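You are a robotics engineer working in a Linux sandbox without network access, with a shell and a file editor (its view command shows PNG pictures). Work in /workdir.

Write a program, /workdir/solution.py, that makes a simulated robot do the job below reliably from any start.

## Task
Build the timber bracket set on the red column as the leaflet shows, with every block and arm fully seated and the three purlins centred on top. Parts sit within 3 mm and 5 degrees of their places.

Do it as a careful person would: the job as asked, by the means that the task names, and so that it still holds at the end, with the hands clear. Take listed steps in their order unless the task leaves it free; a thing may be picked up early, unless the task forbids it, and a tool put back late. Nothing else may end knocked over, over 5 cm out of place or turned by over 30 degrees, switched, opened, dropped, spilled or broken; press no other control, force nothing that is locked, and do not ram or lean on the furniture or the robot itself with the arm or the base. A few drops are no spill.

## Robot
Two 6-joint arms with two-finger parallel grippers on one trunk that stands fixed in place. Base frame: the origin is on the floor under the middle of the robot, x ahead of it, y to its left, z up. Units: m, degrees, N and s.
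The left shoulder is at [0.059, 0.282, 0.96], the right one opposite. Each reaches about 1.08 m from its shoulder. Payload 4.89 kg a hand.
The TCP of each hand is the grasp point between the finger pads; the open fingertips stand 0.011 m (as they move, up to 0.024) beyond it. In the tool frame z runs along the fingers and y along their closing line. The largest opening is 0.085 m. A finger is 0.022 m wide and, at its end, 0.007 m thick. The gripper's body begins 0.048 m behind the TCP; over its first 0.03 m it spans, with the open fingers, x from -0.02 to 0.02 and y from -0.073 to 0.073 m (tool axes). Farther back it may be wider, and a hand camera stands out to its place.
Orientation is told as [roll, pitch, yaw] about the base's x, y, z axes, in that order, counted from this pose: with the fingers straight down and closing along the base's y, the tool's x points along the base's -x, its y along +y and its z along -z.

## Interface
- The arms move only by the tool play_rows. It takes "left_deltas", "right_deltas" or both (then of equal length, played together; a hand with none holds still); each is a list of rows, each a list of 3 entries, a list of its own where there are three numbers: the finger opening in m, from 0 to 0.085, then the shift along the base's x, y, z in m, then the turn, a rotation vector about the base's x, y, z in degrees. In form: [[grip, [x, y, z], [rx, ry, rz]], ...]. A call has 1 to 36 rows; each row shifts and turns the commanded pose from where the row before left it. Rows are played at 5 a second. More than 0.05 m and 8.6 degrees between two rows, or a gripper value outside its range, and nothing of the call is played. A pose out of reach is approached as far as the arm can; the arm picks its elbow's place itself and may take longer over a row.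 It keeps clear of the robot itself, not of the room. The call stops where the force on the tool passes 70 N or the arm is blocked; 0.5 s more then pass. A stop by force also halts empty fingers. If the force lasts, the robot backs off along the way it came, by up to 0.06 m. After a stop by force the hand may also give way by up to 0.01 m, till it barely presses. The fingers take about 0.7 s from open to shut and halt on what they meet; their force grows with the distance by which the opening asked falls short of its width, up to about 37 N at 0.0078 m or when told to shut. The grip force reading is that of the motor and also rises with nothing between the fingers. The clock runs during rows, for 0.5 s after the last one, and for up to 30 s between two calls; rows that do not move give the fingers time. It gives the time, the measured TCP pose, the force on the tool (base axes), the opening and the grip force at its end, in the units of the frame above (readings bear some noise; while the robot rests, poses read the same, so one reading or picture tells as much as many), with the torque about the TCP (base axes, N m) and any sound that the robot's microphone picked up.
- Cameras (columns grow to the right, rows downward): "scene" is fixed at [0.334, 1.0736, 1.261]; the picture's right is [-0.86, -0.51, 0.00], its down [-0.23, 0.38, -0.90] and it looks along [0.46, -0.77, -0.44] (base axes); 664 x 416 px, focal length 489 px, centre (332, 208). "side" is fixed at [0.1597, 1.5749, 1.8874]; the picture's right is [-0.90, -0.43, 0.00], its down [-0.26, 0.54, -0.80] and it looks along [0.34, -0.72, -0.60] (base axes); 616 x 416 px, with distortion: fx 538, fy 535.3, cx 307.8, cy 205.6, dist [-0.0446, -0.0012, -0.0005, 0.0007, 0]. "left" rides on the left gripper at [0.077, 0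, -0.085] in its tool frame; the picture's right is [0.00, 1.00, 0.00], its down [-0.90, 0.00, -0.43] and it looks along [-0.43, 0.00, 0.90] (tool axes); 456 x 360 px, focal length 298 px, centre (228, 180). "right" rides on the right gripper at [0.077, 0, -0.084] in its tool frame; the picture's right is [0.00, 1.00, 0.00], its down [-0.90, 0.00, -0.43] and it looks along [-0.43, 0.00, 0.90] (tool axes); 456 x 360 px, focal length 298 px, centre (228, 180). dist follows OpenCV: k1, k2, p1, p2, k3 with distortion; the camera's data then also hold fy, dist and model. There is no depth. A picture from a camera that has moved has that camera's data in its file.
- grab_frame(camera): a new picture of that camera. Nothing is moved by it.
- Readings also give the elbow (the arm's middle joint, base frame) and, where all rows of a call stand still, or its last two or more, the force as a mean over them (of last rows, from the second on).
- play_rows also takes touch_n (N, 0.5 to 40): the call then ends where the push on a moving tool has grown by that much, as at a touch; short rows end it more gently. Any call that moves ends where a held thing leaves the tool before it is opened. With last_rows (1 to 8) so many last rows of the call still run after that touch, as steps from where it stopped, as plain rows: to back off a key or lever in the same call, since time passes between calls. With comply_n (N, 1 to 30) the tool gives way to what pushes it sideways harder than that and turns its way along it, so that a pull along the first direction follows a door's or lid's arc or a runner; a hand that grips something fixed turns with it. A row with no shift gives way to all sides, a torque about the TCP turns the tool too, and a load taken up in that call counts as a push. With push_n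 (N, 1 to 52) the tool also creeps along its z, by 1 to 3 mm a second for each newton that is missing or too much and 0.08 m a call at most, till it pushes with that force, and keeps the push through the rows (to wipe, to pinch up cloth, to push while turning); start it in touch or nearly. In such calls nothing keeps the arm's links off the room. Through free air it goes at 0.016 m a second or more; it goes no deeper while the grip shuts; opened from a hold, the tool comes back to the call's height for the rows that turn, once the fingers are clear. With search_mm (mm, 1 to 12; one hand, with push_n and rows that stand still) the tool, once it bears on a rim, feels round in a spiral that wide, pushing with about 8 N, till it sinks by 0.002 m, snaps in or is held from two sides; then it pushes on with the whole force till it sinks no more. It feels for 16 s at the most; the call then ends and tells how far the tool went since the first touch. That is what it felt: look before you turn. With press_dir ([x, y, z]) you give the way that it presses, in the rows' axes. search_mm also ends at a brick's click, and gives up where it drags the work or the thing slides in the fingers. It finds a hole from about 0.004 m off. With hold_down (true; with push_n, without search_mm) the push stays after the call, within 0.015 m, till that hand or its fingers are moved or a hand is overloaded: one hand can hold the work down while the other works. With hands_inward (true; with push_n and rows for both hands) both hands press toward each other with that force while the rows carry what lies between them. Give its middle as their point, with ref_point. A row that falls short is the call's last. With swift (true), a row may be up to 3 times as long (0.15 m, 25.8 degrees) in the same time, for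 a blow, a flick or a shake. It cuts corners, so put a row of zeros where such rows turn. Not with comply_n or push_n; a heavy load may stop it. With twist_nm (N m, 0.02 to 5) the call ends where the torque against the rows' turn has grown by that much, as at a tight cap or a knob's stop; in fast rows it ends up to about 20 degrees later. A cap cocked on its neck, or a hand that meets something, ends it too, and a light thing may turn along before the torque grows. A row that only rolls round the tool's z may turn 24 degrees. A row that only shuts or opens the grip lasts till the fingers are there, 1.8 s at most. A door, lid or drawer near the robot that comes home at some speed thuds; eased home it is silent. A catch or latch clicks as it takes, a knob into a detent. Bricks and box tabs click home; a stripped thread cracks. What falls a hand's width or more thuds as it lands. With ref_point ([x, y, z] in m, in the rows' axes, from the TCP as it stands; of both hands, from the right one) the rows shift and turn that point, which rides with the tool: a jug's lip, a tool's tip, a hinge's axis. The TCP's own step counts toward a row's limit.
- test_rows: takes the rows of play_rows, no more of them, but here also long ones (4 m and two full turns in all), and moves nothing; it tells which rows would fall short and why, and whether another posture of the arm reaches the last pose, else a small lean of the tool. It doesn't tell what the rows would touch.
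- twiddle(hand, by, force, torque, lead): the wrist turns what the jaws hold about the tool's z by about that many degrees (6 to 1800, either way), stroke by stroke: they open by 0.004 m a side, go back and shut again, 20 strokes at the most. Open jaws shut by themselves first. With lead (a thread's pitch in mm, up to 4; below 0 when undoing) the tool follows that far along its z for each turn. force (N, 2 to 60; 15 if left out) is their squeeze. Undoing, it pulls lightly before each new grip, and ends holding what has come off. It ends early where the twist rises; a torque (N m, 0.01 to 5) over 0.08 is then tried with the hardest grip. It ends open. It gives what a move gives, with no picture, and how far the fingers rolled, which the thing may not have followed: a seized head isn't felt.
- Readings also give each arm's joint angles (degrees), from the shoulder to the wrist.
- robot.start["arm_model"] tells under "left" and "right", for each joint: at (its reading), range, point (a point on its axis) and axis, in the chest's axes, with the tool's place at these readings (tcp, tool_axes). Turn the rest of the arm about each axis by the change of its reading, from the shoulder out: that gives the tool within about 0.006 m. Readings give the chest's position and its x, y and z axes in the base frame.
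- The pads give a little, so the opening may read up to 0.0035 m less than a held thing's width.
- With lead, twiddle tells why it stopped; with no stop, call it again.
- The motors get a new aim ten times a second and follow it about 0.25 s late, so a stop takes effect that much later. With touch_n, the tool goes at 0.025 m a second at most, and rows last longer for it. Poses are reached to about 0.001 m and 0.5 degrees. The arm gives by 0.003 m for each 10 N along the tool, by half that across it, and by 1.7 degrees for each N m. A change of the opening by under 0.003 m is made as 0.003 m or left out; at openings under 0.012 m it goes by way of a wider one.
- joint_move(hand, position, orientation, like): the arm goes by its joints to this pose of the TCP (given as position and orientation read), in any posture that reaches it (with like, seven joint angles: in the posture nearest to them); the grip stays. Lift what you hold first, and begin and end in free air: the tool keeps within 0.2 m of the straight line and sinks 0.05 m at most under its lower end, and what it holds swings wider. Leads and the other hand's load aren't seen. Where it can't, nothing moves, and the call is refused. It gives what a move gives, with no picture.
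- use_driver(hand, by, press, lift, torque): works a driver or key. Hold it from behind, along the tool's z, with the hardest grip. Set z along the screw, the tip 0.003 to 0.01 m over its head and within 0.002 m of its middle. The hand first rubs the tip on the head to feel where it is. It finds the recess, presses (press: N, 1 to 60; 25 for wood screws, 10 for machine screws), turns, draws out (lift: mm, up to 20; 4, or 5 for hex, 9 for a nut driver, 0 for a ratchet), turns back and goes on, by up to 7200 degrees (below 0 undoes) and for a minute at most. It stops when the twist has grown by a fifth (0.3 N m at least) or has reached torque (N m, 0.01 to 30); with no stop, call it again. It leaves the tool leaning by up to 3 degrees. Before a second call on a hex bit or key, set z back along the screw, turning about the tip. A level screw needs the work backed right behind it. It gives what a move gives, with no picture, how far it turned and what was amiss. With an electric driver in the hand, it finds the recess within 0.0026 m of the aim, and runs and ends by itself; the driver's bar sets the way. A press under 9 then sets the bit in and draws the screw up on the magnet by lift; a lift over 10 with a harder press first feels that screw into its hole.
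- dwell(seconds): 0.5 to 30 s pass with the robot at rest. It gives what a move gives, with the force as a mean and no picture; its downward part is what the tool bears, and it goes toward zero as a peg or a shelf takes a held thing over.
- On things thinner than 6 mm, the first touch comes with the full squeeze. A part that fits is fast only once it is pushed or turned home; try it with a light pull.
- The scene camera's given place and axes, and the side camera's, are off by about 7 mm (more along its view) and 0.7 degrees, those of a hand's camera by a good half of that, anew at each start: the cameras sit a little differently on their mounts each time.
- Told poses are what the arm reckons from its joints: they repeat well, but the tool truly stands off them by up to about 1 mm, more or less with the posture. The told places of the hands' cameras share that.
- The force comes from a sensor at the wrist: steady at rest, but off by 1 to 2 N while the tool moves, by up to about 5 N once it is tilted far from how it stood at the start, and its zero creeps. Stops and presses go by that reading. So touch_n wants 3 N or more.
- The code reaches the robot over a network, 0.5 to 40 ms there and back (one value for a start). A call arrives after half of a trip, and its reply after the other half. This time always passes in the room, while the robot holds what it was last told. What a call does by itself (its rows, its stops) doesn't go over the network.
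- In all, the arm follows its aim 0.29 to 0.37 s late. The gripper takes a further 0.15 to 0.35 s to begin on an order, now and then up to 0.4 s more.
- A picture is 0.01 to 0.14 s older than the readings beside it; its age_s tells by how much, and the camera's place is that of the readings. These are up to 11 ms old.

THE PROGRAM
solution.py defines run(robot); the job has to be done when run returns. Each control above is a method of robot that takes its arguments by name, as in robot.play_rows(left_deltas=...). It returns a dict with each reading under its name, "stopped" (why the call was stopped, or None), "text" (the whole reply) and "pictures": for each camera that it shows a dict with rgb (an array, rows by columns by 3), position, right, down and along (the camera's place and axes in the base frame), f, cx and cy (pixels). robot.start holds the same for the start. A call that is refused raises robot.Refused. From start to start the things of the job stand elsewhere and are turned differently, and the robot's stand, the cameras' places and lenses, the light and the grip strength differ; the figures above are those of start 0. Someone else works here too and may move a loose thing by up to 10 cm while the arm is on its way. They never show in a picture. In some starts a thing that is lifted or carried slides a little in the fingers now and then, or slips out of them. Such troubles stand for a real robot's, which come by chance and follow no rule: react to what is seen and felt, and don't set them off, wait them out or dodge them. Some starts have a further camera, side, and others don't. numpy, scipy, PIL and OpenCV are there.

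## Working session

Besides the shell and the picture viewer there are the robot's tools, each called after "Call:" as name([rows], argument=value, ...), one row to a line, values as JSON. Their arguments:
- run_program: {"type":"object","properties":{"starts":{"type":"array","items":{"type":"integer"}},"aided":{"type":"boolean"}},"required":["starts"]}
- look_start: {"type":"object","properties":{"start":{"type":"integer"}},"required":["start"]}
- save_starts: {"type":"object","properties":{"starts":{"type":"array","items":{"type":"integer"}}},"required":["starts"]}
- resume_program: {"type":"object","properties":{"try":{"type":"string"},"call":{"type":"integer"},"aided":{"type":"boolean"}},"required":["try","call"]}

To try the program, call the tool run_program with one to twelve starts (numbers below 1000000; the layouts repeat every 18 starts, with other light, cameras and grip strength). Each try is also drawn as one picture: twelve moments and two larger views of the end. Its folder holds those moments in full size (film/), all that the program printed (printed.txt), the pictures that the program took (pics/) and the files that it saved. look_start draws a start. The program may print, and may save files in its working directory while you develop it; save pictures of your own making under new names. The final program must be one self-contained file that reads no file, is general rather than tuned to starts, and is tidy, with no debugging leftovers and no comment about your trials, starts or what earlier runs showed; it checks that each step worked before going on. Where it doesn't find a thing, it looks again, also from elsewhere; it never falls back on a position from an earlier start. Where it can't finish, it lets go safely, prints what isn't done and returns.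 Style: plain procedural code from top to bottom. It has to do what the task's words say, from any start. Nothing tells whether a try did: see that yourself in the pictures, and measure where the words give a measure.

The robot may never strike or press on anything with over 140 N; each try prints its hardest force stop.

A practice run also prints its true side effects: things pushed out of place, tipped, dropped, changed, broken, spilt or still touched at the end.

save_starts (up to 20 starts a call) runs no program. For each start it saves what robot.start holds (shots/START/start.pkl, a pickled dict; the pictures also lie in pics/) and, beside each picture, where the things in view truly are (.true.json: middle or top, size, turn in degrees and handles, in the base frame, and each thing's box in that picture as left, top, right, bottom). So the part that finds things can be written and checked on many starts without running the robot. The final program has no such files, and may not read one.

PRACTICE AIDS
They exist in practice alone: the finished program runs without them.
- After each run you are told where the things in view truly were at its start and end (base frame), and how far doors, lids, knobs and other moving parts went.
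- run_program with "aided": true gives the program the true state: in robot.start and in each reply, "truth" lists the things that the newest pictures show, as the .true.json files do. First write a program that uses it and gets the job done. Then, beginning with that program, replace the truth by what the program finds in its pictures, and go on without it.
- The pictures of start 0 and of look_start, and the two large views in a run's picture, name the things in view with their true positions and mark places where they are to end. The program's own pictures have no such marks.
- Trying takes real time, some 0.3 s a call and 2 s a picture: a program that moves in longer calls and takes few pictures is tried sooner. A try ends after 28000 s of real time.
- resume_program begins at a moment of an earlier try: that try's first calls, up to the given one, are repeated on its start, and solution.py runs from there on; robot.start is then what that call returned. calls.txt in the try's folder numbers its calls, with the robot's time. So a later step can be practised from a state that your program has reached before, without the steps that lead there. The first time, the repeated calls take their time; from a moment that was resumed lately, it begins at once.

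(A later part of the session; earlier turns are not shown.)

```bash
cd /workdir; cat dev/src/c.py
```

```text
# ---------------------------------------------------------------- finding the parts

CELL = 2.5
GRID = np.stack(np.meshgrid(np.arange(450, 1300, CELL), np.arange(-700, 1050, CELL), indexing="ij"), -1)


def hues(image):
    red, green, blue = np.moveaxis(np.log(image + 4), -1, 0)
    return np.stack([red - green, blue - green])


def balance_colours(views):
    """Takes the bench, which fills most of these pictures, as each camera's colour reference."""
    for hand, arm in world.arms.items():
        hue = hues(np.vstack([view.image[:200:3, ::3] for view in views if view.hand == hand]))
        arm.tint = np.median(hue[:, hue[0] < np.median(hue[0])], axis=1)


def rays_of(view, every=1):
    spots = np.stack(np.meshgrid(*(np.arange(0, n, every) + (every - 1) / 2 for n in view.size)), -1)
    return np.dstack([(spots - view.centre) / view.f, np.ones(spots.shape[:2])])


def covered_by(view, blockers, margin):
    """The pixels that lie behind these blockers, or within a margin of them."""
    points = 999 * rays_of(view, 2)
    mask = hidden(view, points.reshape(-1, 3), blockers).reshape(points.shape[:2]).astype(np.uint8)
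    return cv2.dilate(cv2.resize(mask, tuple(view.size)), np.ones((2 * margin + 1,) * 2)) > 0


def materials(view):
    """Per pixel: whether it shows bench, wood, red paint or orange wood."""
    red, blue = hues(view.image) - world.arms[view.hand].tint[:, None, None]
    bench = (red < 0.17) & (red + blue < 0.19)
    wood = ~bench & ((red - blue > 0.21) | (view.image[..., 0] > 235))
    return [bench, wood, (red > 0.68) & (blue > -0.08), (red > 0.66) & (blue < -0.08)]


def colours(view):
    """Per pixel: whether neither the fingers nor the set hide it, and then its materials."""
    if view.colours is None:
        blockers = blockers_in(view, [(t.kind, inverse(camera_of(view)) @ t.pose) for t in things("fixed", "built")])
        clear = ~covered_by(view, blockers[:1], 16) & ~covered_by(view, blockers[1:], 4)
        view.colours = (np.dstack([clear, *materials(view)]) & clear[..., None]).astype(np.uint8)
    return view.colours


def plan_view(views, height, every=1):
    """For the grid's cells at this height: how many views see them, and in which colours."""
    cells = GRID[::every, ::every]
    points, total = np.dstack([cells, np.full(cells.shape[:2], height)]), 0
    for view in views:
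        spots = pixels(view, apply(inverse(camera_of(view)), points)).astype(np.float32)
        total = total + cv2.remap(colours(view), spots, None, cv2.INTER_NEAREST)
    bench, wood, paint, orange = np.moveaxis(total[..., 1:] / np.maximum(total[..., :1], 1), -1, 0)
    return SimpleNamespace(seen=total[..., 0], bench=bench, wood=wood, paint=paint, orange=orange)


def patches(mask, least):
    """The connected patches of a mask with at least so many cells, as masks, largest first."""
    count, labels, stats, _ = cv2.connectedComponentsWithStats(mask.astype(np.uint8), connectivity=4)
    return [labels == k for k in 1 + np.argsort(-stats[1:, 4]) if stats[k, 4] >= least]


def resting(kind, rotation, place):
    """The pose of a part that lies on the bench, so turned, with its middle over place."""
    corners = MODELS[kind].corners @ rotation.T
    middle = rotation @ (MODELS[kind].low + MODELS[kind].high) / 2
    return frame(rotation, [place[0] - middle[0], place[1] - middle[1], world.bench - corners[:, 2].min()])


def sights_of(views, kind, pose, others):
    """(view, outline) for each of these views that would show enough of a part at this pose."""
    sights = [(view, outline_of(view, kind, pose, others)) for view in views]
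    return [(view, outline) for view, outline in sights if outline.span.sum() > 15]


def fits_in(views, kind, pose, doubt):
    return [fit(*sight, pose, doubt) for sight in sights_of(views, kind, pose, standing())]


def judged(views, kind, pose):
    """How well these views, two at least, bear out this very pose."""
    fits = fits_in(views, kind, pose, spread_of(0.1, 0.1, 0.1, 0.2, 0.2, 0.2))
    sizes = [found.size for found in fits]
    support = np.average([found.support for found in fits], weights=sizes) if len(fits) > 1 else 0
    return SimpleNamespace(kind=kind, pose=pose, support=support, merit=(support - 0.6) * max(1, sum(sizes)))


def best_guess(views, guesses, leeway=2):
    """Of these (kind, pose) guesses the one whose edges fit best in the nearest views, refined."""
    place = np.mean([pose[:3, 3] for _, pose in guesses], axis=0)
    others = [t for t in standing() if np.linalg.norm(t.pose[:3, 3] - place) < 250]
    views = [v for v in views if np.linalg.norm(camera_of(v)[:2, 3] - place[:2]) < 330]
    views = sorted(views, key=lambda view: -outline_of(view, *guesses[0], others).span.sum())[:3]
    ranked = []
    for kind, pose in guesses:
        if sights := sights_of(views, kind, pose, others):
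            ranked.append((np.mean([best_shift(*sight, 2 * leeway)[1] for sight in sights]), kind, pose, sights))
    results = []
    for _, kind, pose, sights in sorted(ranked, key=lambda entry: -entry[0])[:6]:
        fits = [fit(*sight, pose, spread_of(leeway, leeway, 0, 0, 0, 5)) for sight in sights]
        sizes = [found.size for found in fits]
        support = np.average([found.support for found in fits], weights=sizes)
        results.append(SimpleNamespace(kind=kind, support=support, merit=(support - 0.6) * sum(sizes),
                                       pose=moved(pose, np.average([f.change for f in fits], axis=0, weights=sizes))))
    return max(results, key=lambda result: result.merit, default=None)


def find_column(views):
    """Finds the bench's height, at which the views agree most on the wood, and the red column."""
    heights, agreed = np.arange(640, 860, 8), []
    for height in heights:
        top = plan_view(views, height, 4)
        agreed.append(((top.wood > 0.8) & (top.seen > 1)).sum() / (1 + ((top.wood > 0) & (top.bench > 0)).sum()))
    near, agreed = np.abs(heights - heights[np.argmax(agreed)]) <= 16, np.array(agreed)
    world.bench = np.average(heights[near], weights=agreed[near] - agreed[near].min()) - 13
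    top = plan_view(views, world.bench + 40)
    for patch in patches((top.paint > 0.5) & (top.seen > 1), 100)[:3]:
        place = GRID[patch].mean(0)
        found = best_guess(views, [("column", resting("column", turn(z=yaw), place)) for yaw in range(-45, 45, 5)], 4)
        if found and found.support > 0.4:
            return note_standing(world.column, "fixed", found.pose, ON_BENCH)
    raise Trouble("the red column was not found")


def footprints(patch, top, sizes):
    """For each (length, width) the rectangle that covers a patch best: (merit, middle, yaw)."""
    cells = np.argwhere(patch)
    middle, size = (cells.min(0) + cells.max(0)) / 2, int(np.linalg.norm(np.ptp(cells, axis=0))) + 12
    wood = top.wood * cv2.dilate(patch.astype(np.uint8), np.ones((5, 5)))
    layers, best = np.dstack([wood, top.bench]).astype(np.float32), {}
    for yaw in np.arange(0, 180, 1.5 if size > 45 else 7.5):
        axes = turn(z=yaw)[:2, :2]
        corner = middle - axes @ [size / 2, size / 2]
        square = cv2.warpAffine(layers, np.c_[axes, corner][::-1], (size, size), flags=cv2.WARP_INVERSE_MAP | 1)
        for length, width in sizes:
            span = np.round([length / CELL, width / CELL]).astype(int)
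            inner, outer = (cv2.boxFilter(square, -1, tuple(span + grow), normalize=False,
                                          borderType=cv2.BORDER_CONSTANT) for grow in (0, 8))
            ring = (span + 8).prod() - span.prod()
            merit = 3 * inner[..., 0] - 2 * span.prod() - 0.3 * (outer - inner)[..., 0]
            merit[outer[..., 1] < 0.25 * ring] = 0
            at = np.array(np.unravel_index(merit.argmax(), merit.shape))[::-1] - (1 - span % 2) / 2
            if merit.max() > best.get((length, width), (0.3 * span.prod(),))[0]:
                best[length, width] = merit.max(), GRID[0, 0] + CELL * (corner + axes @ at), yaw
    return best


def covers(thing, margin):
    """The grid's cells under a thing."""
    corners = apply(thing.pose, MODELS[thing.kind].corners)[:, :2]
    hull = cv2.convexHull(np.round((corners - GRID[0, 0])[:, ::-1] / CELL).astype(np.int32))
    mask = cv2.fillConvexPoly(np.zeros(GRID.shape[:2], np.uint8), hull, 1)
    return cv2.dilate(mask, np.ones((2 * int(margin / CELL) + 1,) * 2)) > 0


def missing_kinds():
    return sorted({thing.kind for thing in things("lost")})


def identify(views, top, patch, fallen):
    """The missing part that explains a patch of wood best, or None."""
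    orange = top.orange[patch].mean() > 0.3
    options = [(kind, lie, tuple(np.ptp(MODELS[kind].corners @ lie.T, axis=0)[:2].round()))
               for kind in missing_kinds() if orange == (kind == "cross slotted block")
               for lie in lies_of(kind)[:None if fallen else 1]]
    covering, guesses = footprints(patch, top, {size for _, _, size in options}), []
    for kind, lie, size in options:
        if size in covering and covering[size][0] > 0.7 * max(c[0] for c in covering.values()):
            _, place, yaw = covering[size]
            yaws = range(0, 180 if lie[2, 2] > 0.9 else 360, 180 if size[0] > 100 else 15)
            guesses += [(kind, resting(kind, turn(z=yaw + more) @ lie, place)) for more in yaws]
    found = best_guess(views, guesses) if guesses else None
    if found and fallen and judged(views, found.kind, found.pose).support < 0.8:
        return None
    return found


def find_parts(views, fallen):
    """Adds the missing parts that these views show on the bench: upright, or with fallen in any way."""
    top = plan_view(views, world.bench + 13)
    wood = (top.wood > 0.8) & (top.seen > 0)
    for thing in things("loose"):
        wood &= ~covers(thing, 5)
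    wood = cv2.morphologyEx(wood.astype(np.uint8), cv2.MORPH_OPEN, np.ones((3, 3)))
    waiting, named = [patch for patch in patches(wood, 60) if patch.sum() < 5000], []
    while missing_kinds():
        waiting += [patch for patch, found in named if found.kind not in missing_kinds()]
        named = [(patch, found) for patch, found in named if found.kind in missing_kinds()]
        named += [(patch, found) for patch in waiting if (found := identify(views, top, patch, fallen))]
        named.sort(key=lambda entry: entry[1].support)
        if not named or named[-1][1].support < 0.7:
            return
        patch, found = named.pop()
        thing = next(thing for thing in things("lost") if thing.kind == found.kind)
        note_standing(thing, "loose", found.pose, ON_BENCH)
        waiting = patches(patch & ~covers(thing, 5), 60)


def adjust(views):
    """Fits the cameras' mounts and all things to these views, twice over so that first errors do not stick."""
    for slack in (3, 1):
        doubt_all()
        for view in views:
            learn([found for found in measure(view, slack) if found.support > 0.6])
    for view in views:
        view.colours = None


def chart_bench(views):
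    """Notes the free bench. Whatever else stands on it counts as a slope that rises like the leaflet."""
    top = plan_view(views, world.bench)
    free = top.bench > 0.2
    for thing in standing():
        free |= covers(thing, 10)
    free = cv2.morphologyEx(free.astype(np.uint8), cv2.MORPH_CLOSE, np.ones((5, 5)))
    world.free = cv2.morphologyEx(free, cv2.MORPH_OPEN, np.ones((9, 9))) > 0
    row = np.arange(len(GRID))[:, None]
    last = np.maximum.accumulate(np.where(world.free, row, -1))
    rise = np.where((last < 0) | world.free, 0, np.minimum(10 + 1.3 * CELL * (row - last), 260))
    world.rise = cv2.dilate(rise, np.ones((3, 3)))


def cell_of(points):
    cells = np.clip(np.round((points[..., :2] - GRID[0, 0]) / CELL).astype(int), 0, np.array(GRID.shape[:2]) - 1)
    return cells[..., 0], cells[..., 1]


# ---------------------------------------------------------------- finding a part that lies anyhow

DRUM = solid_of(SHAPES["column"][1:])


def unexplained(view):
    """What a picture shows beyond the known things: wood (1, but -1.5 where there is none), and edges."""
    local = inverse(camera_of(view))
    shown = [(thing.kind, local @ thing.pose) for thing in standing()]
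    fingers, _, *parts = blockers_in(view, shown)
    known = covered_by(view, parts + [(DRUM, local @ world.column.pose)], 2)
    camera = camera_of(view)
    rays = rays_of(view) @ camera[:3, :3].T
    behind = camera[:3, 3] + rays * (world.bench - camera[2, 3]) / np.minimum(rays[..., 2:], -0.01)
    wood = cv2.dilate(materials(view)[1].astype(np.uint8), np.ones((3, 3)))
    wood = np.where(wood, cv2.erode(np.uint8(world.free[cell_of(behind)]), np.ones((9, 9))), -1.5) * ~known
    drawn = np.zeros(view.edges.shape, np.uint8)
    for outline in outlines_of(view, shown):
        x, y = np.round(outline.spots).astype(int).T
        drawn[directions(outline.normals), y, x] = 1
    drawn = drawn + np.roll(drawn, 1, 0) + np.roll(drawn, -1, 0)
    drawn = np.array([cv2.dilate(layer, np.ones((4, 4))) for layer in drawn])
    clear = ~covered_by(view, [fingers], 8)
    return SimpleNamespace(view=view, wood=np.float32(wood * clear), edges=view.edges * (drawn == 0) * clear)


def sample_at(layers, view, points, *more):
    """The values of a picture's layers at camera-frame points; nothing outside the picture."""
    spots = pixels(view, points)
    x, y = np.moveaxis(np.clip(np.round(spots).astype(int), 0, view.size - 1), -1, 0)
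    return layers[(*more, y, x)] * in_picture(view, spots, 0)


@cache
def sharp_edges(kind):
    """Some edge points of a part, from its middle, their directions, and which of them show from each of some sides."""
    model, random = MODELS[kind], np.random.default_rng(0)
    some = random.choice(np.flatnonzero(~model.edges[4]), 120, replace=False)
    point, along, sides = model.edges[0][some], model.edges[1][some], unit(random.normal(size=(400, 3)))
    steps = np.geomspace(0.5, 50, 16)[:, None]
    shown = np.array([~inside(model, point[:, None] + steps * side).any(1) for side in sides])
    return np.float32(point - (model.low + model.high) / 2), np.float32(along), cKDTree(sides), shown


def merit_of(kind, clues, places, spins, blur):
    """How well a part, with its middle at these places and so turned, explains the clues."""
    point, along, sides, shown_from = sharp_edges(kind)
    merit = np.minimum(0, (point @ spins[:, 2].T).min(0) + places[:, 2] - world.bench + 1)
    for clue in clues:
        local = inverse(camera_of(clue.view))
        axes, centre = np.float32(local[:3, :3] @ spins), np.float32(apply(local, places)[:, None])
        points = point @ axes.transpose(0, 2, 1) + centre
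        shown = shown_from[sides.query(unit((-centre @ axes)[:, 0]))[1]]
        normals = trace(clue.view, points, along @ axes.transpose(0, 2, 1))[1]
        edges = sample_at(blurred(clue.edges, blur), clue.view, points, directions(normals))
        merit += (edges * shown).sum(1) / shown.sum(1) + 0.3 * sample_at(clue.wood, clue.view, points).mean(1)
    return merit


def scattered(before, axis, after, spread):
    """Many rotations: between two given ones, any turn about an axis and a tilt of about this spread at the most."""
    random = np.random.default_rng(0)
    tilts = Rotation.from_rotvec(random.normal(0, 1, (15000, 3)) * random.uniform(0, spread, (15000, 1)), degrees=True)
    return before @ (Rotation.from_euler(axis, random.uniform(0, 2 * np.pi, (15000, 1))) * tilts).as_matrix() @ after


def stray_guesses(kind, clues, places, spins):
    """Poses near these turns, with their middle near these places, that explain the clues. Each climbs by itself."""
    model, random = MODELS[kind], np.random.default_rng(0)
    middle, half = (model.low + model.high) / 2, (model.high - model.low) / 2
    places = random.choice(places, len(spins)) + random.normal(size=(len(spins), 3)) * 5
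    places += spins[:, :, 0] * random.normal(0, half[0] / 4, (len(spins), 1))
    best = np.argsort(-merit_of(kind, clues, places, spins, 3))[:100]
    for stride, keep in ((6, 100), (4, 80), (3, 60), (2, 40), (1.4, 25), (0.8, 12), (0.4, 5)):
        count = 6000 // len(best)
        noise = random.normal(0, stride, (len(best), count, 6)) * np.linspace(0, 1, count)[:, None]
        noise = noise.reshape(-1, 6) / np.r_[1, 1, 1, np.sqrt(half @ half - half ** 2)]
        places = np.repeat(places[best], count, 0) + noise[:, :3]
        spins = np.repeat(spins[best], count, 0) @ Rotation.from_rotvec(noise[:, 3:]).as_matrix()
        merit = merit_of(kind, clues, places, spins, 0.6 + 0.4 * stride).reshape(-1, count)
        best = (merit.argmax(1) + count * np.arange(len(merit)))[np.argsort(-merit.max(1))[:keep]]
    return [frame(spin, place - spin @ middle) for place, spin in zip(places[best], spins[best])]


def refined(views, kind, pose):
    """A pose fitted to all these views at once."""
    for doubt in (spread_of(1.5, 1.5, 1.5, 4, 4, 4), spread_of(1, 1, 1, 2, 2, 2)):
        fits = fits_in(views, kind, pose, doubt)
        info, pull = sum((f.info for f in fits), np.zeros((6, 6))), sum((f.pull for f in fits), np.zeros(6))
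        pose = moved(pose, doubt @ np.linalg.solve(np.eye(6) + info @ doubt, pull))
    return pose


def rests(found):
    """Whether a part so found lies on the bench or on a known thing. Under a sure find, that may have given way."""
    model, points = MODELS[found.kind], apply(inverse(found.pose), obstacles())
    in_mortise = (np.abs(points) < 0.42 * model.high).all(1) & ("block" in found.kind)
    height = apply(found.pose, model.corners)[:, 2].min() - world.bench
    return -3 - 30 * (found.support - 0.8) < min(height, distance_from(model, points[~in_mortise]).min()) < 4.5


def best_stray(kind, clues, places):
    """The pose near these places that the clues bear out best.

    The long edges of a part look alike, so the best of all guesses is tried again rolled about its length.
    """
    views, middle = [clue.view for clue in clues], (MODELS[kind].low + MODELS[kind].high) / 2

    def best_of(poses):
        return max((judged(views, kind, refined(views, kind, pose)) for pose in poses), key=lambda found: found.merit)

    lies = lies_of(kind) + ([] if "block" in kind else [turn(y=50), turn(y=90)])
    best = best_of([pose for lie in lies
                    for pose in stray_guesses(kind, clues, places, scattered(np.eye(3), "z", lie, 25))])
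    rolled = scattered(best.pose[:3, :3], "x", np.eye(3), 3)
    return best_of([best.pose, *stray_guesses(kind, clues, [apply(best.pose, middle)], rolled)])


def find_stray(thing, views):
    """Looks for a lost part at any height and tilt: on the set, on the column's plate or on another part."""
    clues, cells = [unexplained(view) for view in views], GRID[::2, ::2][world.free[::2, ::2]]
    points = np.vstack([np.c_[cells, np.full(len(cells), world.bench + z)] for z in range(8, 230, 6)])
    votes = sum(sample_at(clue.wood, clue.view, apply(inverse(camera_of(clue.view)), points)) for clue in clues)
    points, votes = points[votes >= 1], votes[votes >= 1]
    for _ in range(3):
        if not len(points):
            break
        weight = [votes[near].sum() for near in cKDTree(points).query_ball_point(points, 12)]
        spot = points[np.argmax(weight)]
        near = np.linalg.norm(points - spot, axis=1) < 1.5 * MODELS[thing.kind].high[0] + 22
        clues.sort(key=lambda clue: np.linalg.norm(apply(inverse(camera_of(clue.view)), spot) * [2, 3, 1]))
        found = best_stray(thing.kind, clues[:6], np.repeat(points[near], np.int32(votes[near]) ** 2, 0))
        if found.support > 0.8 and rests(found):
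            note_standing(thing, "loose", found.pose, spread_of(1.5, 1.5, 1.5, 3, 3, 3))
            return True
        points, votes = points[~near], votes[~near]
    return False
```

```bash
cd /workdir; cat dev/src/d.py; cat dev/src/z.py
```

```text
# ---------------------------------------------------------------- reach and clearance

LIFT = 42  # how far a hand comes straight down to a part, and rises with it


def shoulder_of(hand):
    return np.array([60, 420 * SIDE[hand], 960.0])


def posture(hand, tool):
    """The arm's azimuth, the wrist's twist, the stretch from shoulder to wrist, and points along the arm."""
    shoulder, wrist = shoulder_of(hand), tool[:3, 3] - 242.1 * tool[:3, 2]
    x, y, _ = wrist - shoulder
    azimuth = np.arctan2(y, x) + SIDE[hand] * np.arcsin(133.3 / max(np.hypot(x, y), 134))
    across = np.array([-np.sin(azimuth), np.cos(azimuth), 0])
    link = unit(np.cross(tool[:3, 2], across))
    forearm = wrist - 99.7 * link + SIDE[hand] * 133.3 * across
    stretch, along = np.linalg.norm(forearm - shoulder), unit(forearm - shoulder)
    part = (425 ** 2 - 392.2 ** 2 + stretch ** 2) / (2 * stretch)
    elbow = shoulder + part * along + np.sqrt(max(425 ** 2 - part ** 2, 0)) * np.cross(along, across)
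    points = [wrist + 70 * tool[:3, 2], wrist, wrist - 99.7 * link, *np.linspace(forearm, elbow, 6)]
    return SimpleNamespace(azimuth=azimuth / RAD, stretch=stretch, points=np.array(points), swing=tool[:3, 2] @ across,
                           twist=np.arctan2(-link @ tool[:3, 1], -link @ tool[:3, 0]) / RAD)


def strain(hand, tool):
    """How near a pose is to the arm's limits: 0 well within them, 1 at them."""
    arm = posture(hand, tool)
    return max(0, (arm.stretch - 770) / 38, (abs(arm.twist) - 160) / 12, (abs(arm.swing) - 0.8) / 0.12)


def obstacles(leaving=None):
    return np.vstack([np.zeros(3)] + [body_of(thing) for thing in standing() if thing is not leaving])


def overhangs():
    """The built parts, drawn downward: a hand that is clear of these can rise a little way."""
    tops = [body_of(thing)[::2] for thing in things("built")]
    return np.vstack([np.zeros(3)] + [top - [0, 0, drop] for top in tops for drop in (LIFT / 2, LIFT)])


def corners_of(boxes):
    return np.where(box(0, 1, 0, 1, 0, 1) > 0, boxes[:, 1:], boxes[:, :1]).reshape(-1, 3)


def gap_between(boxes, points):
    """How far points stay from boxes, up to 30 mm."""
    near = points[((points > boxes[:, 0].min(0) - 30) & (points < boxes[:, 1].max(0) + 30)).all(1), None]
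    return np.maximum(boxes[:, 0] - near, near - boxes[:, 1]).max(-1).min(initial=30)


def height_over_bench(points):
    return (points[:, 2] - world.bench - world.rise[cell_of(points)]).min()


def gap_to(boxes, pose, points):
    """How far boxes, given in the frame pose, stay from points and from the bench with all that is charted."""
    return min(gap_between(boxes, apply(inverse(pose), points)), height_over_bench(apply(pose, corners_of(boxes))))


def clearance(hand, tool, opening, points):
    arm = posture(hand, tool).points
    return min(gap_to(gripper_boxes(opening), tool, points), cdist(arm, points[::5]).min() - 60,
               height_over_bench(arm) - 85)


def bounds_of(thing):
    return np.array([[MODELS[thing.kind].low, MODELS[thing.kind].high]])


# ---------------------------------------------------------------- moving

def play(hand, poses, opening, stride=48, still=3, **options):
    """Leads the tool through poses and lets it settle. Gives why it was stopped, or None."""
    poses, rows = [tcp(hand), *poses] + poses[-1:] * still, []
    for step in map(difference, poses[1:], poses):
        count = int(max(np.linalg.norm(step[:3]) / stride, np.linalg.norm(step[3:]) / 8.4)) + 1
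        rows += count * [[float(opening) / 1000, (step[:3] / count / 1000).tolist(), (step[3:] / count).tolist()]]
    for first in range(0, len(rows), 36):
        world.reply = world.robot.play_rows(**{hand + "_deltas": rows[first:first + 36]}, **options)
        if world.reply["stopped"]:
            return world.reply["stopped"]
    return None


def shift(hand, change, opening, **options):
    return play(hand, [moved(tcp(hand), np.array(change, float))], opening, **options)


def heading(hand, tool):
    """The tool's yaw, counted on as the wrist winds."""
    arm = posture(hand, tool)
    wound = arm.azimuth + arm.twist
    return wound + wrap(np.arctan2(-tool[0, 1], tool[1, 1]) / RAD - wound)


def leg(hand, start, end):
    """Poses along a straight way, half a row apart; the wrist turns the way that its range allows."""
    first, last = heading(hand, start), heading(hand, end)
    upright = turn(z=-first) @ start[:3, :3]
    lean = Rotation.from_matrix(turn(z=-last) @ end[:3, :3] @ upright.T).as_rotvec()
    count = 2 + 2 * int(max(np.linalg.norm(end[:3, 3] - start[:3, 3]) / 45,
                            np.hypot(last - first, 1.4 * np.linalg.norm(lean) / RAD) / 8))
    return [frame(turn(z=first + part * (last - first)) @ cv2.Rodrigues(part * lean)[0] @ upright,
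                  start[:3, 3] + part * (end[:3, 3] - start[:3, 3])) for part in np.arange(1, count + 1) / count]


def drawn_in(hand, tool, distance):
    return frame(tool[:3, :3], tool[:3, 3] + distance * unit((shoulder_of(hand) - tool[:3, 3]) * [1, 1, 0]))


def within_reach(hand, tool, stretch=810):
    """The pose, drawn toward the shoulder as far as the arm's length asks."""
    while (excess := posture(hand, tool).stretch - stretch) > 0.5:
        tool = drawn_in(hand, tool, excess)
    return tool


def route(hand, goal, opening):
    """The lowest and shortest way to a pose that is within reach and clear of everything."""
    start, points, load = tcp(hand), obstacles(), world.arms[hand].held

    def gap(tool):
        room = clearance(hand, tool, opening, points)
        return min(room, gap_to(bounds_of(load), tool @ load.pose, points)) if load else room

    def is_free(tool):
        aside = [room + 0.2 * np.linalg.norm(np.delete(difference(tool, end), 2)) for end, room in ends]
        return gap(tool) >= min(18 if load else 14, *aside)

    def legs_between(corners):
        """The legs from corner to corner, or None where they are not free."""
        corners = [within_reach(hand, tool, 812) for tool in corners]
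        legs = []
        for a, b in zip(corners, corners[1:]) if all(map(is_free, corners)) else []:
            legs += [] if np.allclose(a, b) else [[within_reach(hand, tool, 812) for tool in leg(hand, a, b)]]
        return legs if all(is_free(tool) for poses in legs for tool in poses) else None

    def way_out(end):
        """The nearest pose beside an end of the way from which the hand can rise."""
        besides = (frame(place=turn(z=angle) @ [distance, 0, 0]) @ end
                   for distance in (0, 20, 45, 80, 130) for angle in range(0, 360, 45 if distance else 360))
        return next((tool for tool in besides if legs_between([end, tool, raised(tool, 170)])), end)

    if np.abs(difference(goal, start)).max() < 3:
        return [goal]
    ends = [(end, min(gap(end) - 1.5, 6)) for end in (start, goal)]
    first, last = way_out(start), way_out(goal)
    ways = product((0, 30, 60, 110, 170, 240), (0, 30, 60, 110, 170, 240), (0, 70, 160), (0, 70, 160))
    for rise, fall, back, ahead in sorted(ways, key=lambda way: np.dot(way, (1.1, 1, 1.5, 1.5))):
        one, two = raised(first, rise), raised(last, fall)
        legs = legs_between([start, first, one, drawn_in(hand, one, back), drawn_in(hand, two, ahead), two, last, goal])
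        if legs:
            return [tool for poses in legs for tool in poses[1::2] + poses[-1:]]
    raise Trouble("there is no free way")


def travel(hand, goal, opening):
    stopped = play(hand, route(hand, goal, opening), opening)
    if stopped:
        raise Trouble(f"the {hand} arm was stopped: {stopped}")


def rest_pose(hand):
    return frame(turn(z=20 * SIDE[hand]) @ DOWN, (480, 480 * SIDE[hand], world.bench + 320))


def other_hand(hand):
    return "left" if hand == "right" else "right"


def withdraw(hand):
    """Lifts a hand over everything, with its fingers as they are."""
    height = world.bench + 260 - tcp(hand)[2, 3]
    if height > 20:
        travel(hand, within_reach(hand, raised(tcp(hand), height)), min(85, max(0, opening_of(hand))))


def park(hand):
    if np.linalg.norm(tcp(hand)[:3, 3] - rest_pose(hand)[:3, 3]) > 30:
        travel(hand, rest_pose(hand), 85)


def make_way_for(hand):
    park(other_hand(hand))


def viewpoint(hand, spot, distance, twist, tilt):
    """The tool pose whose camera looks at a spot, drawn toward the shoulder as far as the reach asks."""
    x, y, _ = spot - shoulder_of(hand)
    axes = turn(y=tilt, z=np.arctan2(y, x) / RAD + SIDE[hand] * (10 + twist)) @ DOWN
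    return within_reach(hand, frame(axes, spot - axes @ apply(world.arms[hand].eye, np.array([0, 0, distance]))), 800)


# ---------------------------------------------------------------- choosing a grasp

def grasps_from_above(kind, stance, extra):
    """Grasps across a part that is turned to this stance, as tool poses in the part's own frame.

    A grasp costs little if the camera sees the joint well and the pads hold much of the part near its middle.
    """
    model, grasps = MODELS[kind], []
    ends = np.array([model.low, np.minimum(model.high, [999, 999, 30 if "arm" in kind else 999])]) @ stance.T
    low, high = ends.min(0), ends.max(0)
    width, base = round(high[1] - low[1]), frame(stance.T) @ frame(place=[*(low + high)[:2] / 2, low[2]])
    tip = fingertip(width)
    pad = np.array([[x, width / 2 - 0.4, tip - z] for x in np.arange(-10, 11, 2.5) for z in np.arange(1, 35, 1.5)])
    offsets = (0, 14, -14, 24, -24, 33, -33, 44, -44, 60, -60) if high[0] > 50 else (0, 4, -4)
    for tilt, offset, height in product(range(-48, 49, 6), offsets, (4, 8, 12, 18)):
        axes = turn(y=tilt) @ DOWN
        tool = base @ frame(axes, [offset, 0, height + 11 * abs(np.sin(tilt * RAD))] - tip * axes[:, 2])
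        touching = [side[inside(model, side)] for side in (apply(tool, pad), apply(tool, pad * [1, -1, 1]))]
        area = 3.75 * min(map(len, touching))
        if area >= 70 and gap_between(gripper_boxes(width + 1), apply(inverse(tool), model.body)) > 0:
            off = apply(inverse(base), touching[0])[:, 0].mean()
            sight = abs(tilt - 18) / 12 + max(0, abs(tilt) - 30) / 6 + (off < -5)
            hold = max(0, 260 - area) / 60 + abs(off) / 16
            grasps.append(SimpleNamespace(tool=tool, width=width, cost=sight + hold + extra))
    return grasps


@cache
def grasps_of(kind):
    """All grasps of a part, however it may lie, the best first."""
    stances = [(turn(x=roll), 0) for roll in ((0,) if "purlin" in kind else (0, 90, 180))]
    if "block" in kind:
        stances += [(turn(y=90), 0)]
    if kind == "bearing block":
        stances += [(turn(z=90) @ stance, 1.5) for stance, _ in stances]
    grasps = [grasp for stance in stances for grasp in grasps_from_above(kind, *stance)]
    return sorted(grasps, key=lambda grasp: grasp.cost)


def points_down(tool):
    return tool[2, 2] < -0.55 and abs(tool[2, 1]) < 0.6


def effort(hand, tool, openings, points):
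    """What speaks against standing at a grasp with one of these openings, and the opening to take."""
    if not points_down(tool) or (load := max(strain(hand, tool), strain(hand, raised(tool, LIFT)))) > 1:
        return np.inf, None
    misses = sum(np.abs(difference(tool, missed)).max() < 15 for missed in world.misses)
    costs = [3 * load + 4 * abs(tool[2, 1]) + 3 * misses + 0.4 * k + (max(0, 6 - gap) / 2 if gap > 1.5 else np.inf)
             for k, gap in enumerate(clearance(hand, tool, opening, points) for opening in openings)]
    return min(costs), openings[np.argmin(costs)]


def plan_move(thing, start, goal, limit=20, skew=0, coming=np.zeros((0, 3))):
    """The best hand and grasp to carry a part from start to goal, or None; either may be left open.

    With a skew the fingers come at the part askew, and turn it by that angle as they shut.
    """
    points, best = np.vstack([obstacles(thing), overhangs(), coming]), None
    turned = None if start is None else moved(start, np.array([0, 0, 0, 0, 0, skew]))
    around = np.vstack([points, apply(start, MODELS[thing.kind].body)]) if skew else points
    if skew and gap_between(bounds_of(thing), apply(inverse(turned), points)) < 5:
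        return None

    def easiest(pose, openings, points):
        ways = [(*effort(hand, pose @ twin @ grasp.tool, openings, points), pose @ twin)
                for twin in likenesses(thing.kind) if pose is not None]
        return min(ways, key=lambda way: way[0], default=(0, None, None))

    for grasp, hand in product(grasps_of(thing.kind), SIDE):
        if grasp.cost >= limit:
            break
        if start is not None and not any(points_down(turned @ twin @ grasp.tool) for twin in likenesses(thing.kind)):
            continue
        put_cost, _, end = easiest(goal, [grasp.width + 7], points)
        if grasp.cost + put_cost < limit:
            cost, opening, taken = easiest(turned, [85] if skew else [grasp.width + 16, grasp.width + 8], around)
            if grasp.cost + put_cost + cost < limit:
                limit = grasp.cost + put_cost + cost
                best = SimpleNamespace(cost=limit, hand=hand, grasp=grasp, opening=opening, goal=end,
                                       grip=None if start is None else inverse(start) @ taken)
    return best


def free_spots(thing, lie=np.eye(3)):
    """Poses on free bench that the finished set will not overhang, the handiest first."""
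    points, centre = obstacles(thing), world.column.pose[:2, 3]
    near = (pose_of(thing)[:2, 3] + centre) / 2 - [120, 0]
    places = GRID[::12, ::12][world.free[::12, ::12]]
    places = places[np.linalg.norm(places - centre, axis=1) > 190]
    room = cv2.erode(world.free.astype(np.uint8), np.ones((13, 13))) > 0
    for place in sorted(places, key=lambda place: np.linalg.norm(place - near)):
        for yaw in (0, 45, 90, 135):
            pose = resting(thing.kind, turn(z=yaw) @ lie, place)
            if room[cell_of(apply(pose, MODELS[thing.kind].body))].all() \
                    and gap_between(bounds_of(thing), apply(inverse(pose), points)) > 22:
                yield pose


# ---- DEV LOGGING
import sys, pickle, time, os
np.set_printoptions(precision=2, suppress=True, linewidth=220)
_log = open("dev.txt", "w"); _n = [0]; _calls = [0]; os.makedirs("ov", exist_ok=True); _stat = dict(line=0, fail=0, reloc=0)
def say(*a): print("[%d %.0f]" % (_calls[0], world.reply.get("clock", 0)), *a, file=_log, flush=True)
def draw(view, scale=2):
    im = cv2.resize(np.clip(view.image * 1.25, 0, 255).astype(np.uint8), None, fx=scale, fy=scale, interpolation=cv2.INTER_CUBIC)
    cam = camera_of(view)
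    shown = [(t.kind, inverse(cam) @ pose_of(t)) for t in world.things if t.state != "lost" and (t.state != "held" or t.hand == view.hand)]
    for o in outlines_of(view, shown) if shown else []:
        for p in o.spots:
            x, y = np.round((p + .5) * scale - .5).astype(int); im[y:y + 2, x:x + 2] = (0, 255, 255)
    return im
_o = dict(globals())
def state(small=False):
    return {k: v for k, v in vars(world).items() if k not in ("robot", "view", "png") + (("free", "rise") if small else ())} | {"reply": {k: v for k, v in world.reply.items() if k != "pictures"}}
def view_of(hand, picture):
    pickle.dump((hand, picture | {"rgb": cv2.imencode(".png", picture["rgb"])[1]}, state(True)), open("ov/%03d.pkl" % _n[0], "wb"))
    return _o["view_of"](hand, picture)
def snapshot(hand):
    _calls[0] += 1; _n[0] += 1; world.view = _o["snapshot"](hand); world.view.n = _n[0]; return world.view
def dump(name): pickle.dump(state(), open(name, "wb"))
def look(hand):
    fits = _o["look"](hand)
    f = sys._getframe(1); f = f.f_back if f.f_code.co_name == "check_seen" else f
    _stat["line"] += f.f_code.co_name == "line_up"
    say("look", _n[0], f.f_code.co_name, "sway", world.arms[hand].sway)
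    for x in fits:
        if x.thing.state == "held" or x.support < .75 or x.surprise > 15:
            say("     %-9s %-5s sup %.2f size %3.0f surp %5.1f" % (x.thing.kind[:9], x.thing.state, x.support, x.size, x.surprise), x.change)
    t = world.arms[hand].held
    if t is not None and getattr(world, "cur", None) and t.kind == world.cur[0]:
        seat = true_seat(world.cur)
        say("   held", difference(t.pose, inverse(t.grasp.tool))[::2], "%.1f" % difference(t.pose, inverse(t.grasp.tool))[4], "off seat", difference(nearest_twin(t.kind, pose_of(t), seat.pose), seat.pose), "sag %.2f" % seat.sag)
    cv2.imwrite("ov/%03d.jpg" % _n[0], draw(world.view)[..., ::-1], [1, 85])
    return fits
def relocate(view, found, fits):
    before = found.thing.pose; r = _o["relocate"](view, found, fits)
    if r: _stat["reloc"] += 1; say("RELOCATE", found.thing.kind, found.thing.state, "sup %.2f" % found.support, difference(found.thing.pose, before))
    return r
def play(hand, poses, opening, **options):
    robot = world.robot
    class Counting:
        Refused = robot.Refused
        def play_rows(self, **k): _calls[0] += 1; return robot.play_rows(**k)
    world.robot = Counting()
    try: r = _o["play"](hand, poses, opening, **options)
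    finally: world.robot = robot
    f = sys._getframe(1)
    while f.f_code.co_name in ("shift", "carry", "travel"): f = f.f_back
    say("play", hand, f.f_code.co_name, len(poses), tcp(hand)[:3, 3], "err", np.abs(difference(poses[-1], tcp(hand))).max().round(1), "F", np.array(world.reply.get(hand + "_mean force", world.reply[hand + "_wrist_force"])), "w %.1f" % opening_of(hand), r or "")
    return r
def desc(p):
    g = p.grasp.tool; tip = g[:3, 3] + fingertip(p.grasp.width) * g[:3, 2]
    return '%s t%d o%d h%d c%.1f open %d' % (p.hand, round(np.arctan2(-g[0, 2], -g[2, 2]) / RAD), round(tip[0]), tip[2], p.cost, p.opening)
def pick(thing, plan):
    say("PICK", sys._getframe(1).f_code.co_name, thing.kind, thing.pose[:3, 3], desc(plan)); return _o["pick"](thing, plan)
def lower(*a):
    r = _o["lower"](*a)
    if not r: _stat["fail"] += 1; say("LOWER FAILED")
    return r
def advance(step):
    world.cur = step; dump("w%04d.pkl" % _calls[0]); say("STEP", STEPS.index(step), step)
    return _o["advance"](step)
def search_anywhere(views):
    lost = things("lost"); before = {id(t): t.pose for t in world.things}; _o["search_anywhere"](views)
    for t in world.things:
        if any(t is l for l in lost) or t.state == "lost" or np.abs(t.pose - before[id(t)]).max() > 3: say("SEARCH", views[0].n, t.kind, t.state, t.pose[:3, 3], t.pose[2, :3], "was", before[id(t)][:3, 3])
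    if len(views) < 8:
        for v in views: cv2.imwrite("ov/%03d.jpg" % v.n, draw(v)[..., ::-1], [1, 85])
def find_stray(thing, views):
    t0 = time.process_time(); r = _o["find_stray"](thing, views); say("STRAY", thing.kind, r, "%.0fs" % (time.process_time() - t0)); return r
def inspect():
    was = things("built"); _o["inspect"](); say("INSPECT", [(t.kind, t.state, misfit(t, t.step)) for t in was if t.state != "built"])
class Trouble(Exception):
    def __init__(self, *a): super().__init__(*a); say("TROUBLE", *a)
def explore():
    _o["explore"](); say("explored", world.column.pose[:3, 3], missing_kinds())
def run(robot):
    try: _o["run"](robot)
    finally:
        dump("wend.pkl")
        for t in things("built"): say("END", t.kind, misfit(t, t.step))
        print("built", len(things("built")), "pictures", _n[0], _stat)
```

View /workdir/runs/025_start109/film.png

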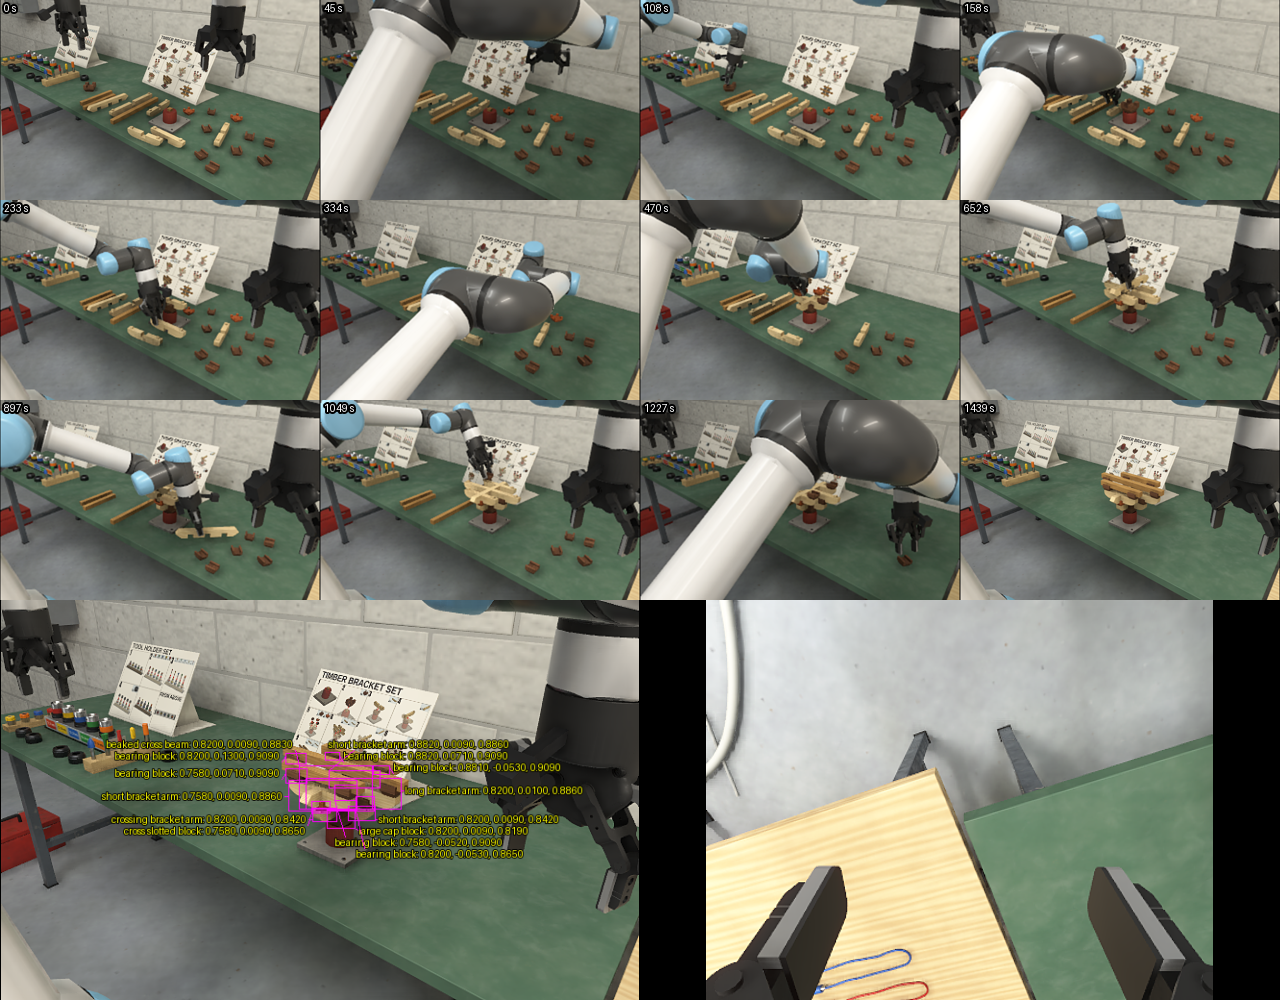

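```bash
cd /workdir; grep -n "STEP 10" runs/025_start109/dev.txt; awk '/STEP 10/{c++} c==1' runs/025_start109/dev.txt | grep -v "^     " | cut -c1-170 | head -75
```

```text
584:[375 626] STEP 10 ('beam', 0, 0, 128, 0, 30)
1080:[616 947] STEP 10 ('beam', 0, 0, 128, 0, 30)
[375 626] STEP 10 ('beam', 0, 0, 128, 0, 30)
[375 626] PICK advance beam [761.3  341.03 739.71] left t18 o24 h11 c3.0 open 36
[376 633] play left pick 19 [793.1 337.9 815.9] err 0.9 F [-0.73 -0.87 -0.7 ] w 36.4 
[377 633] look 143 pick sway [-0.76  0.09 -0.78 -0.08 -0.02  0.03]
[378 635] play left pick 1 [792.4 338.6 809.7] err 0.8 F [-0.76 -0.99 -0.36] w 36.4 
[379 638] play left pick 1 [794.2 338.8 774.1] err 1.0 F [-0.68 -1.11 -0.18] w 36.4 
[380 640] play left grip 1 [794.2 338.9 774.1] err 0.1 F [-0.77 -1.    0.02] w 20.1 
[381 641] play left pick 1 [794.  338.4 816.1] err 0.5 F [-0.93 -1.21 -0.9 ] w 20.1 
[382 649] play left bring 30 [786.8  10.8 965.2] err 0.9 F [ 0.68 -0.16 -0.62] w 20.1 
[383 649] look 144 insert sway [ 0.03 -0.07  0.06 -0.14 -0.    0.02]
[383 649]      beam      held  sup 0.94 size 133 surp   1.4 [-0.   -0.01 -0.3  -0.   -0.49  0.19]
[383 649]    held [0.78 0.39 0.11] 0.1 off seat [-0.6   1.06 63.83  0.13 -0.    0.61] sag 0.29
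[384 652] play left line_up 1 [787.4  10.3 934.7] err 0.4 F [ 0.78 -0.3  -0.53] w 20.1 
[385 654] play left line_up 3 [787.8  10.3 934.7] err 0.4 F [ 0.68 -0.22 -1.02] w 20.1 
[386 654] look 145 line_up sway [-0.04 -0.02  0.07 -0.18 -0.01  0.02]
[386 654]      beam      held  sup 0.98 size 130 surp   1.5 [-0.01  0.   -0.35 -0.    0.44 -0.03]
[386 654]    held [ 0.71  0.42 -0.  ] -0.0 off seat [ 0.18  0.4  33.2   0.09  0.29  0.32] sag 0.31
[387 656] play left line_up 3 [786.9  10.1 935. ] err 0.5 F [ 0.74 -0.24 -0.51] w 20.1 
[388 656] look 146 line_up sway [-0.   -0.02  0.09 -0.2  -0.02 -0.01]
[388 656]      beam      held  sup 0.99 size 134 surp   0.8 [-0.   -0.01 -0.42  0.    0.26  0.  ]
[388 656]    held [ 0.64  0.45 -0.06] -0.1 off seat [-0.27 -0.08 33.87 -0.02 -0.36 -0.03] sag 0.31
[389 658] play left line_up 3 [787.8  10.2 934.6] err 0.4 F [ 0.64 -0.27 -0.83] w 20.1 
[390 658] look 147 line_up sway [-0.13  0.12  0.1  -0.16 -0.03  0.02]
[390 658]      short arm built sup 0.74 size  33 surp   1.7 [-0.09 -0.    0.    0.02 -0.28  0.32]
[390 658]      beam      held  sup 0.99 size 136 surp   0.6 [-0.01  0.   -0.41 -0.    0.04 -0.03]
[390 658]    held [ 0.57  0.48 -0.08] -0.1 off seat [ 0.    0.23 33.    0.01  0.44  0.1 ] sag 0.32
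[391 660] play left line_up 3 [787.1   9.8 934.6] err 0.5 F [ 0.63 -0.39 -0.88] w 20.1 
[392 660] look 148 line_up sway [-0.14  0.06  0.07 -0.19 -0.04  0.01]
[392 660]      long arm  built sup 0.95 size 263 surp  22.7 [-0.48 -0.01  0.14  1.44  1.15 -0.2 ]
[392 660]      beam      held  sup 0.98 size 133 surp   0.4 [-0.   -0.   -0.42  0.   -0.11 -0.01]
[392 660]    held [ 0.52  0.5  -0.06] -0.1 off seat [-0.49 -0.34 33.16  0.17  0.02 -0.25] sag 0.33
[393 662] play left line_up 3 [787.5  10.3 934.4] err 0.3 F [ 0.56 -0.01 -0.76] w 20.1 
[394 662] look 149 line_up sway [-0.09  0.09  0.12 -0.16 -0.05 -0.02]
[394 662]      long arm  built sup 0.96 size 260 surp  28.7 [-0.48 -0.01  0.37  1.6   1.23 -0.25]
[394 662]      beam      held  sup 0.99 size 137 surp   0.4 [-0.01 -0.   -0.45  0.   -0.15 -0.01]
[394 662]    held [ 0.47  0.52 -0.05] -0.0 off seat [-0.1   0.17 32.93 -0.07  0.1  -0.17] sag 0.43
[395 663] play left line_up 3 [787.7  10.1 935. ] err 0.4 F [ 0.63 -0.08 -0.75] w 20.1 
[396 663] look 150 line_up sway [-0.17  0.02  0.1  -0.2  -0.03 -0.05]
[396 663]      beam      held  sup 0.99 size 134 surp   0.9 [-0.01  0.01 -0.54 -0.   -0.26 -0.03]
[396 663]    held [ 0.41  0.53 -0.02] -0.0 off seat [ 0.06  0.25 33.58  0.08 -0.11  0.25] sag 1.17
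[397 665] play left line_up 3 [787.9  10.  935.3] err 0.3 F [ 0.67 -0.09 -0.63] w 20.1 
[398 665] look 151 line_up sway [-0.28 -0.04  0.13 -0.17 -0.    0.02]
[398 665]      beam      held  sup 0.99 size 135 surp   0.9 [-0.01  0.01 -0.51 -0.   -0.27 -0.04]
[398 665]    held [0.35 0.55 0.01] 0.0 off seat [ 0.04 -0.16 33.81  0.01 -0.01 -0.11] sag 1.48
[399 667] play left line_up 3 [787.8  10.2 935.3] err 0.4 F [ 0.57 -0.2  -0.82] w 20.1 
[400 667] look 152 line_up sway [-0.27 -0.04  0.13 -0.15 -0.01 -0.01]
[400 667]      short arm built sup 0.74 size  34 surp   5.6 [-0.1  -0.    0.    0.02 -0.56  0.5 ]
[400 667]      beam      held  sup 0.99 size 134 surp   0.6 [-0.01  0.01 -0.46 -0.   -0.2  -0.03]
[400 667]    held [0.31 0.57 0.03] 0.0 off seat [-0.13  0.17 33.73 -0.07  0.06  0.23] sag 1.52
[401 669] play left line_up 3 [787.9  10.  936.2] err 0.4 F [ 1.04 -0.31 -0.78] w 20.1 
[402 669] look 153 line_up sway [-0.18  0.01  0.14 -0.17 -0.04  0.01]
[402 669]      beam      held  sup 0.99 size 138 surp   0.4 [-0.   -0.   -0.42  0.   -0.08 -0.01]
[402 669]    held [0.27 0.59 0.03] 0.0 off seat [ 0.17 -0.17 34.74  0.1  -0.18 -0.29] sag 1.62
[403 671] play left line_up 3 [788.2   9.9 936.2] err 0.3 F [ 0.74 -0.45 -0.87] w 20.1 
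[404 671] look 154 line_up sway [-0.28  0.07  0.1  -0.16 -0.03 -0.  ]
[404 671]      beam      held  sup 1.00 size 133 surp   0.9 [-0.    0.   -0.47 -0.   -0.21 -0.04]
[404 671]    held [0.22 0.6  0.05] 0.0 off seat [ 0.33 -0.07 34.67  0.02 -0.18  0.06] sag 1.77
[405 673] play left line_up 3 [787.6  10.4 936.2] err 0.5 F [ 0.94 -0.19 -0.8 ] w 20.1 
[406 673] look 155 line_up sway [-0.28  0.06  0.15 -0.17 -0.05 -0.04]
[406 673]      beam      held  sup 1.00 size 135 surp   0.7 [-0.    0.   -0.43  0.   -0.27 -0.02]
[406 673]    held [0.19 0.62 0.07] 0.1 off seat [-0.46  0.32 34.55  0.01  0.08 -0.08] sag 1.79
[407 675] play left line_up 3 [788.1   9.7 936.1] err 0.5 F [ 0.64 -0.28 -1.  ] w 20.1 
[408 675] look 156 line_up sway [-0.24  0.06  0.11 -0.21 -0.03 -0.03]
[408 675]      beam      held  sup 0.99 size 136 surp   0.7 [-0.    0.01 -0.42 -0.   -0.22 -0.03]
[408 675]    held [0.16 0.63 0.08] 0.1 off seat [ 0.04 -0.28 34.38 -0.03  0.09  0.13] sag 1.89
[409 677] play left line_up 3 [788.1  10.3 936.7] err 0.4 F [ 0.84 -0.15 -0.67] w 20.1 
[410 677] look 157 line_up sway [-0.24  0.05  0.15 -0.22 -0.02 -0.05]
[410 677]      beam      held  sup 0.99 size 138 surp   0.8 [-0.    0.   -0.45 -0.   -0.23 -0.03]
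[410 677]    held [0.12 0.64 0.1 ] 0.1 off seat [ 0.18  0.11 35.16 -0.04 -0.22 -0.2 ] sag 1.94
[411 679] play left line_up 3 [787.9  10.4 937. ] err 0.4 F [ 0.86 -0.06 -1.04] w 20.1 
[412 679] look 158 line_up sway [-0.26 -0.03 -0.05 -0.24 -0.05 -0.01]
[412 679]      short arm built sup 0.94 size 398 surp  18.2 [-0.07  0.06  0.2   0.24  0.22 -0.08]
[412 679]      beam      held  sup 1.00 size 137 surp   0.8 [-0.   -0.   -0.43  0.   -0.22 -0.03]
[412 679]    held [0.09 0.66 0.11] 0.1 off seat [-0.17  0.25 35.13 -0.06 -0.06  0.04] sag 1.98
[413 681] play left line_up 3 [788.1   9.9 936.5] err 0.4 F [ 1.06 -0.25 -0.5 ] w 20.1 
```

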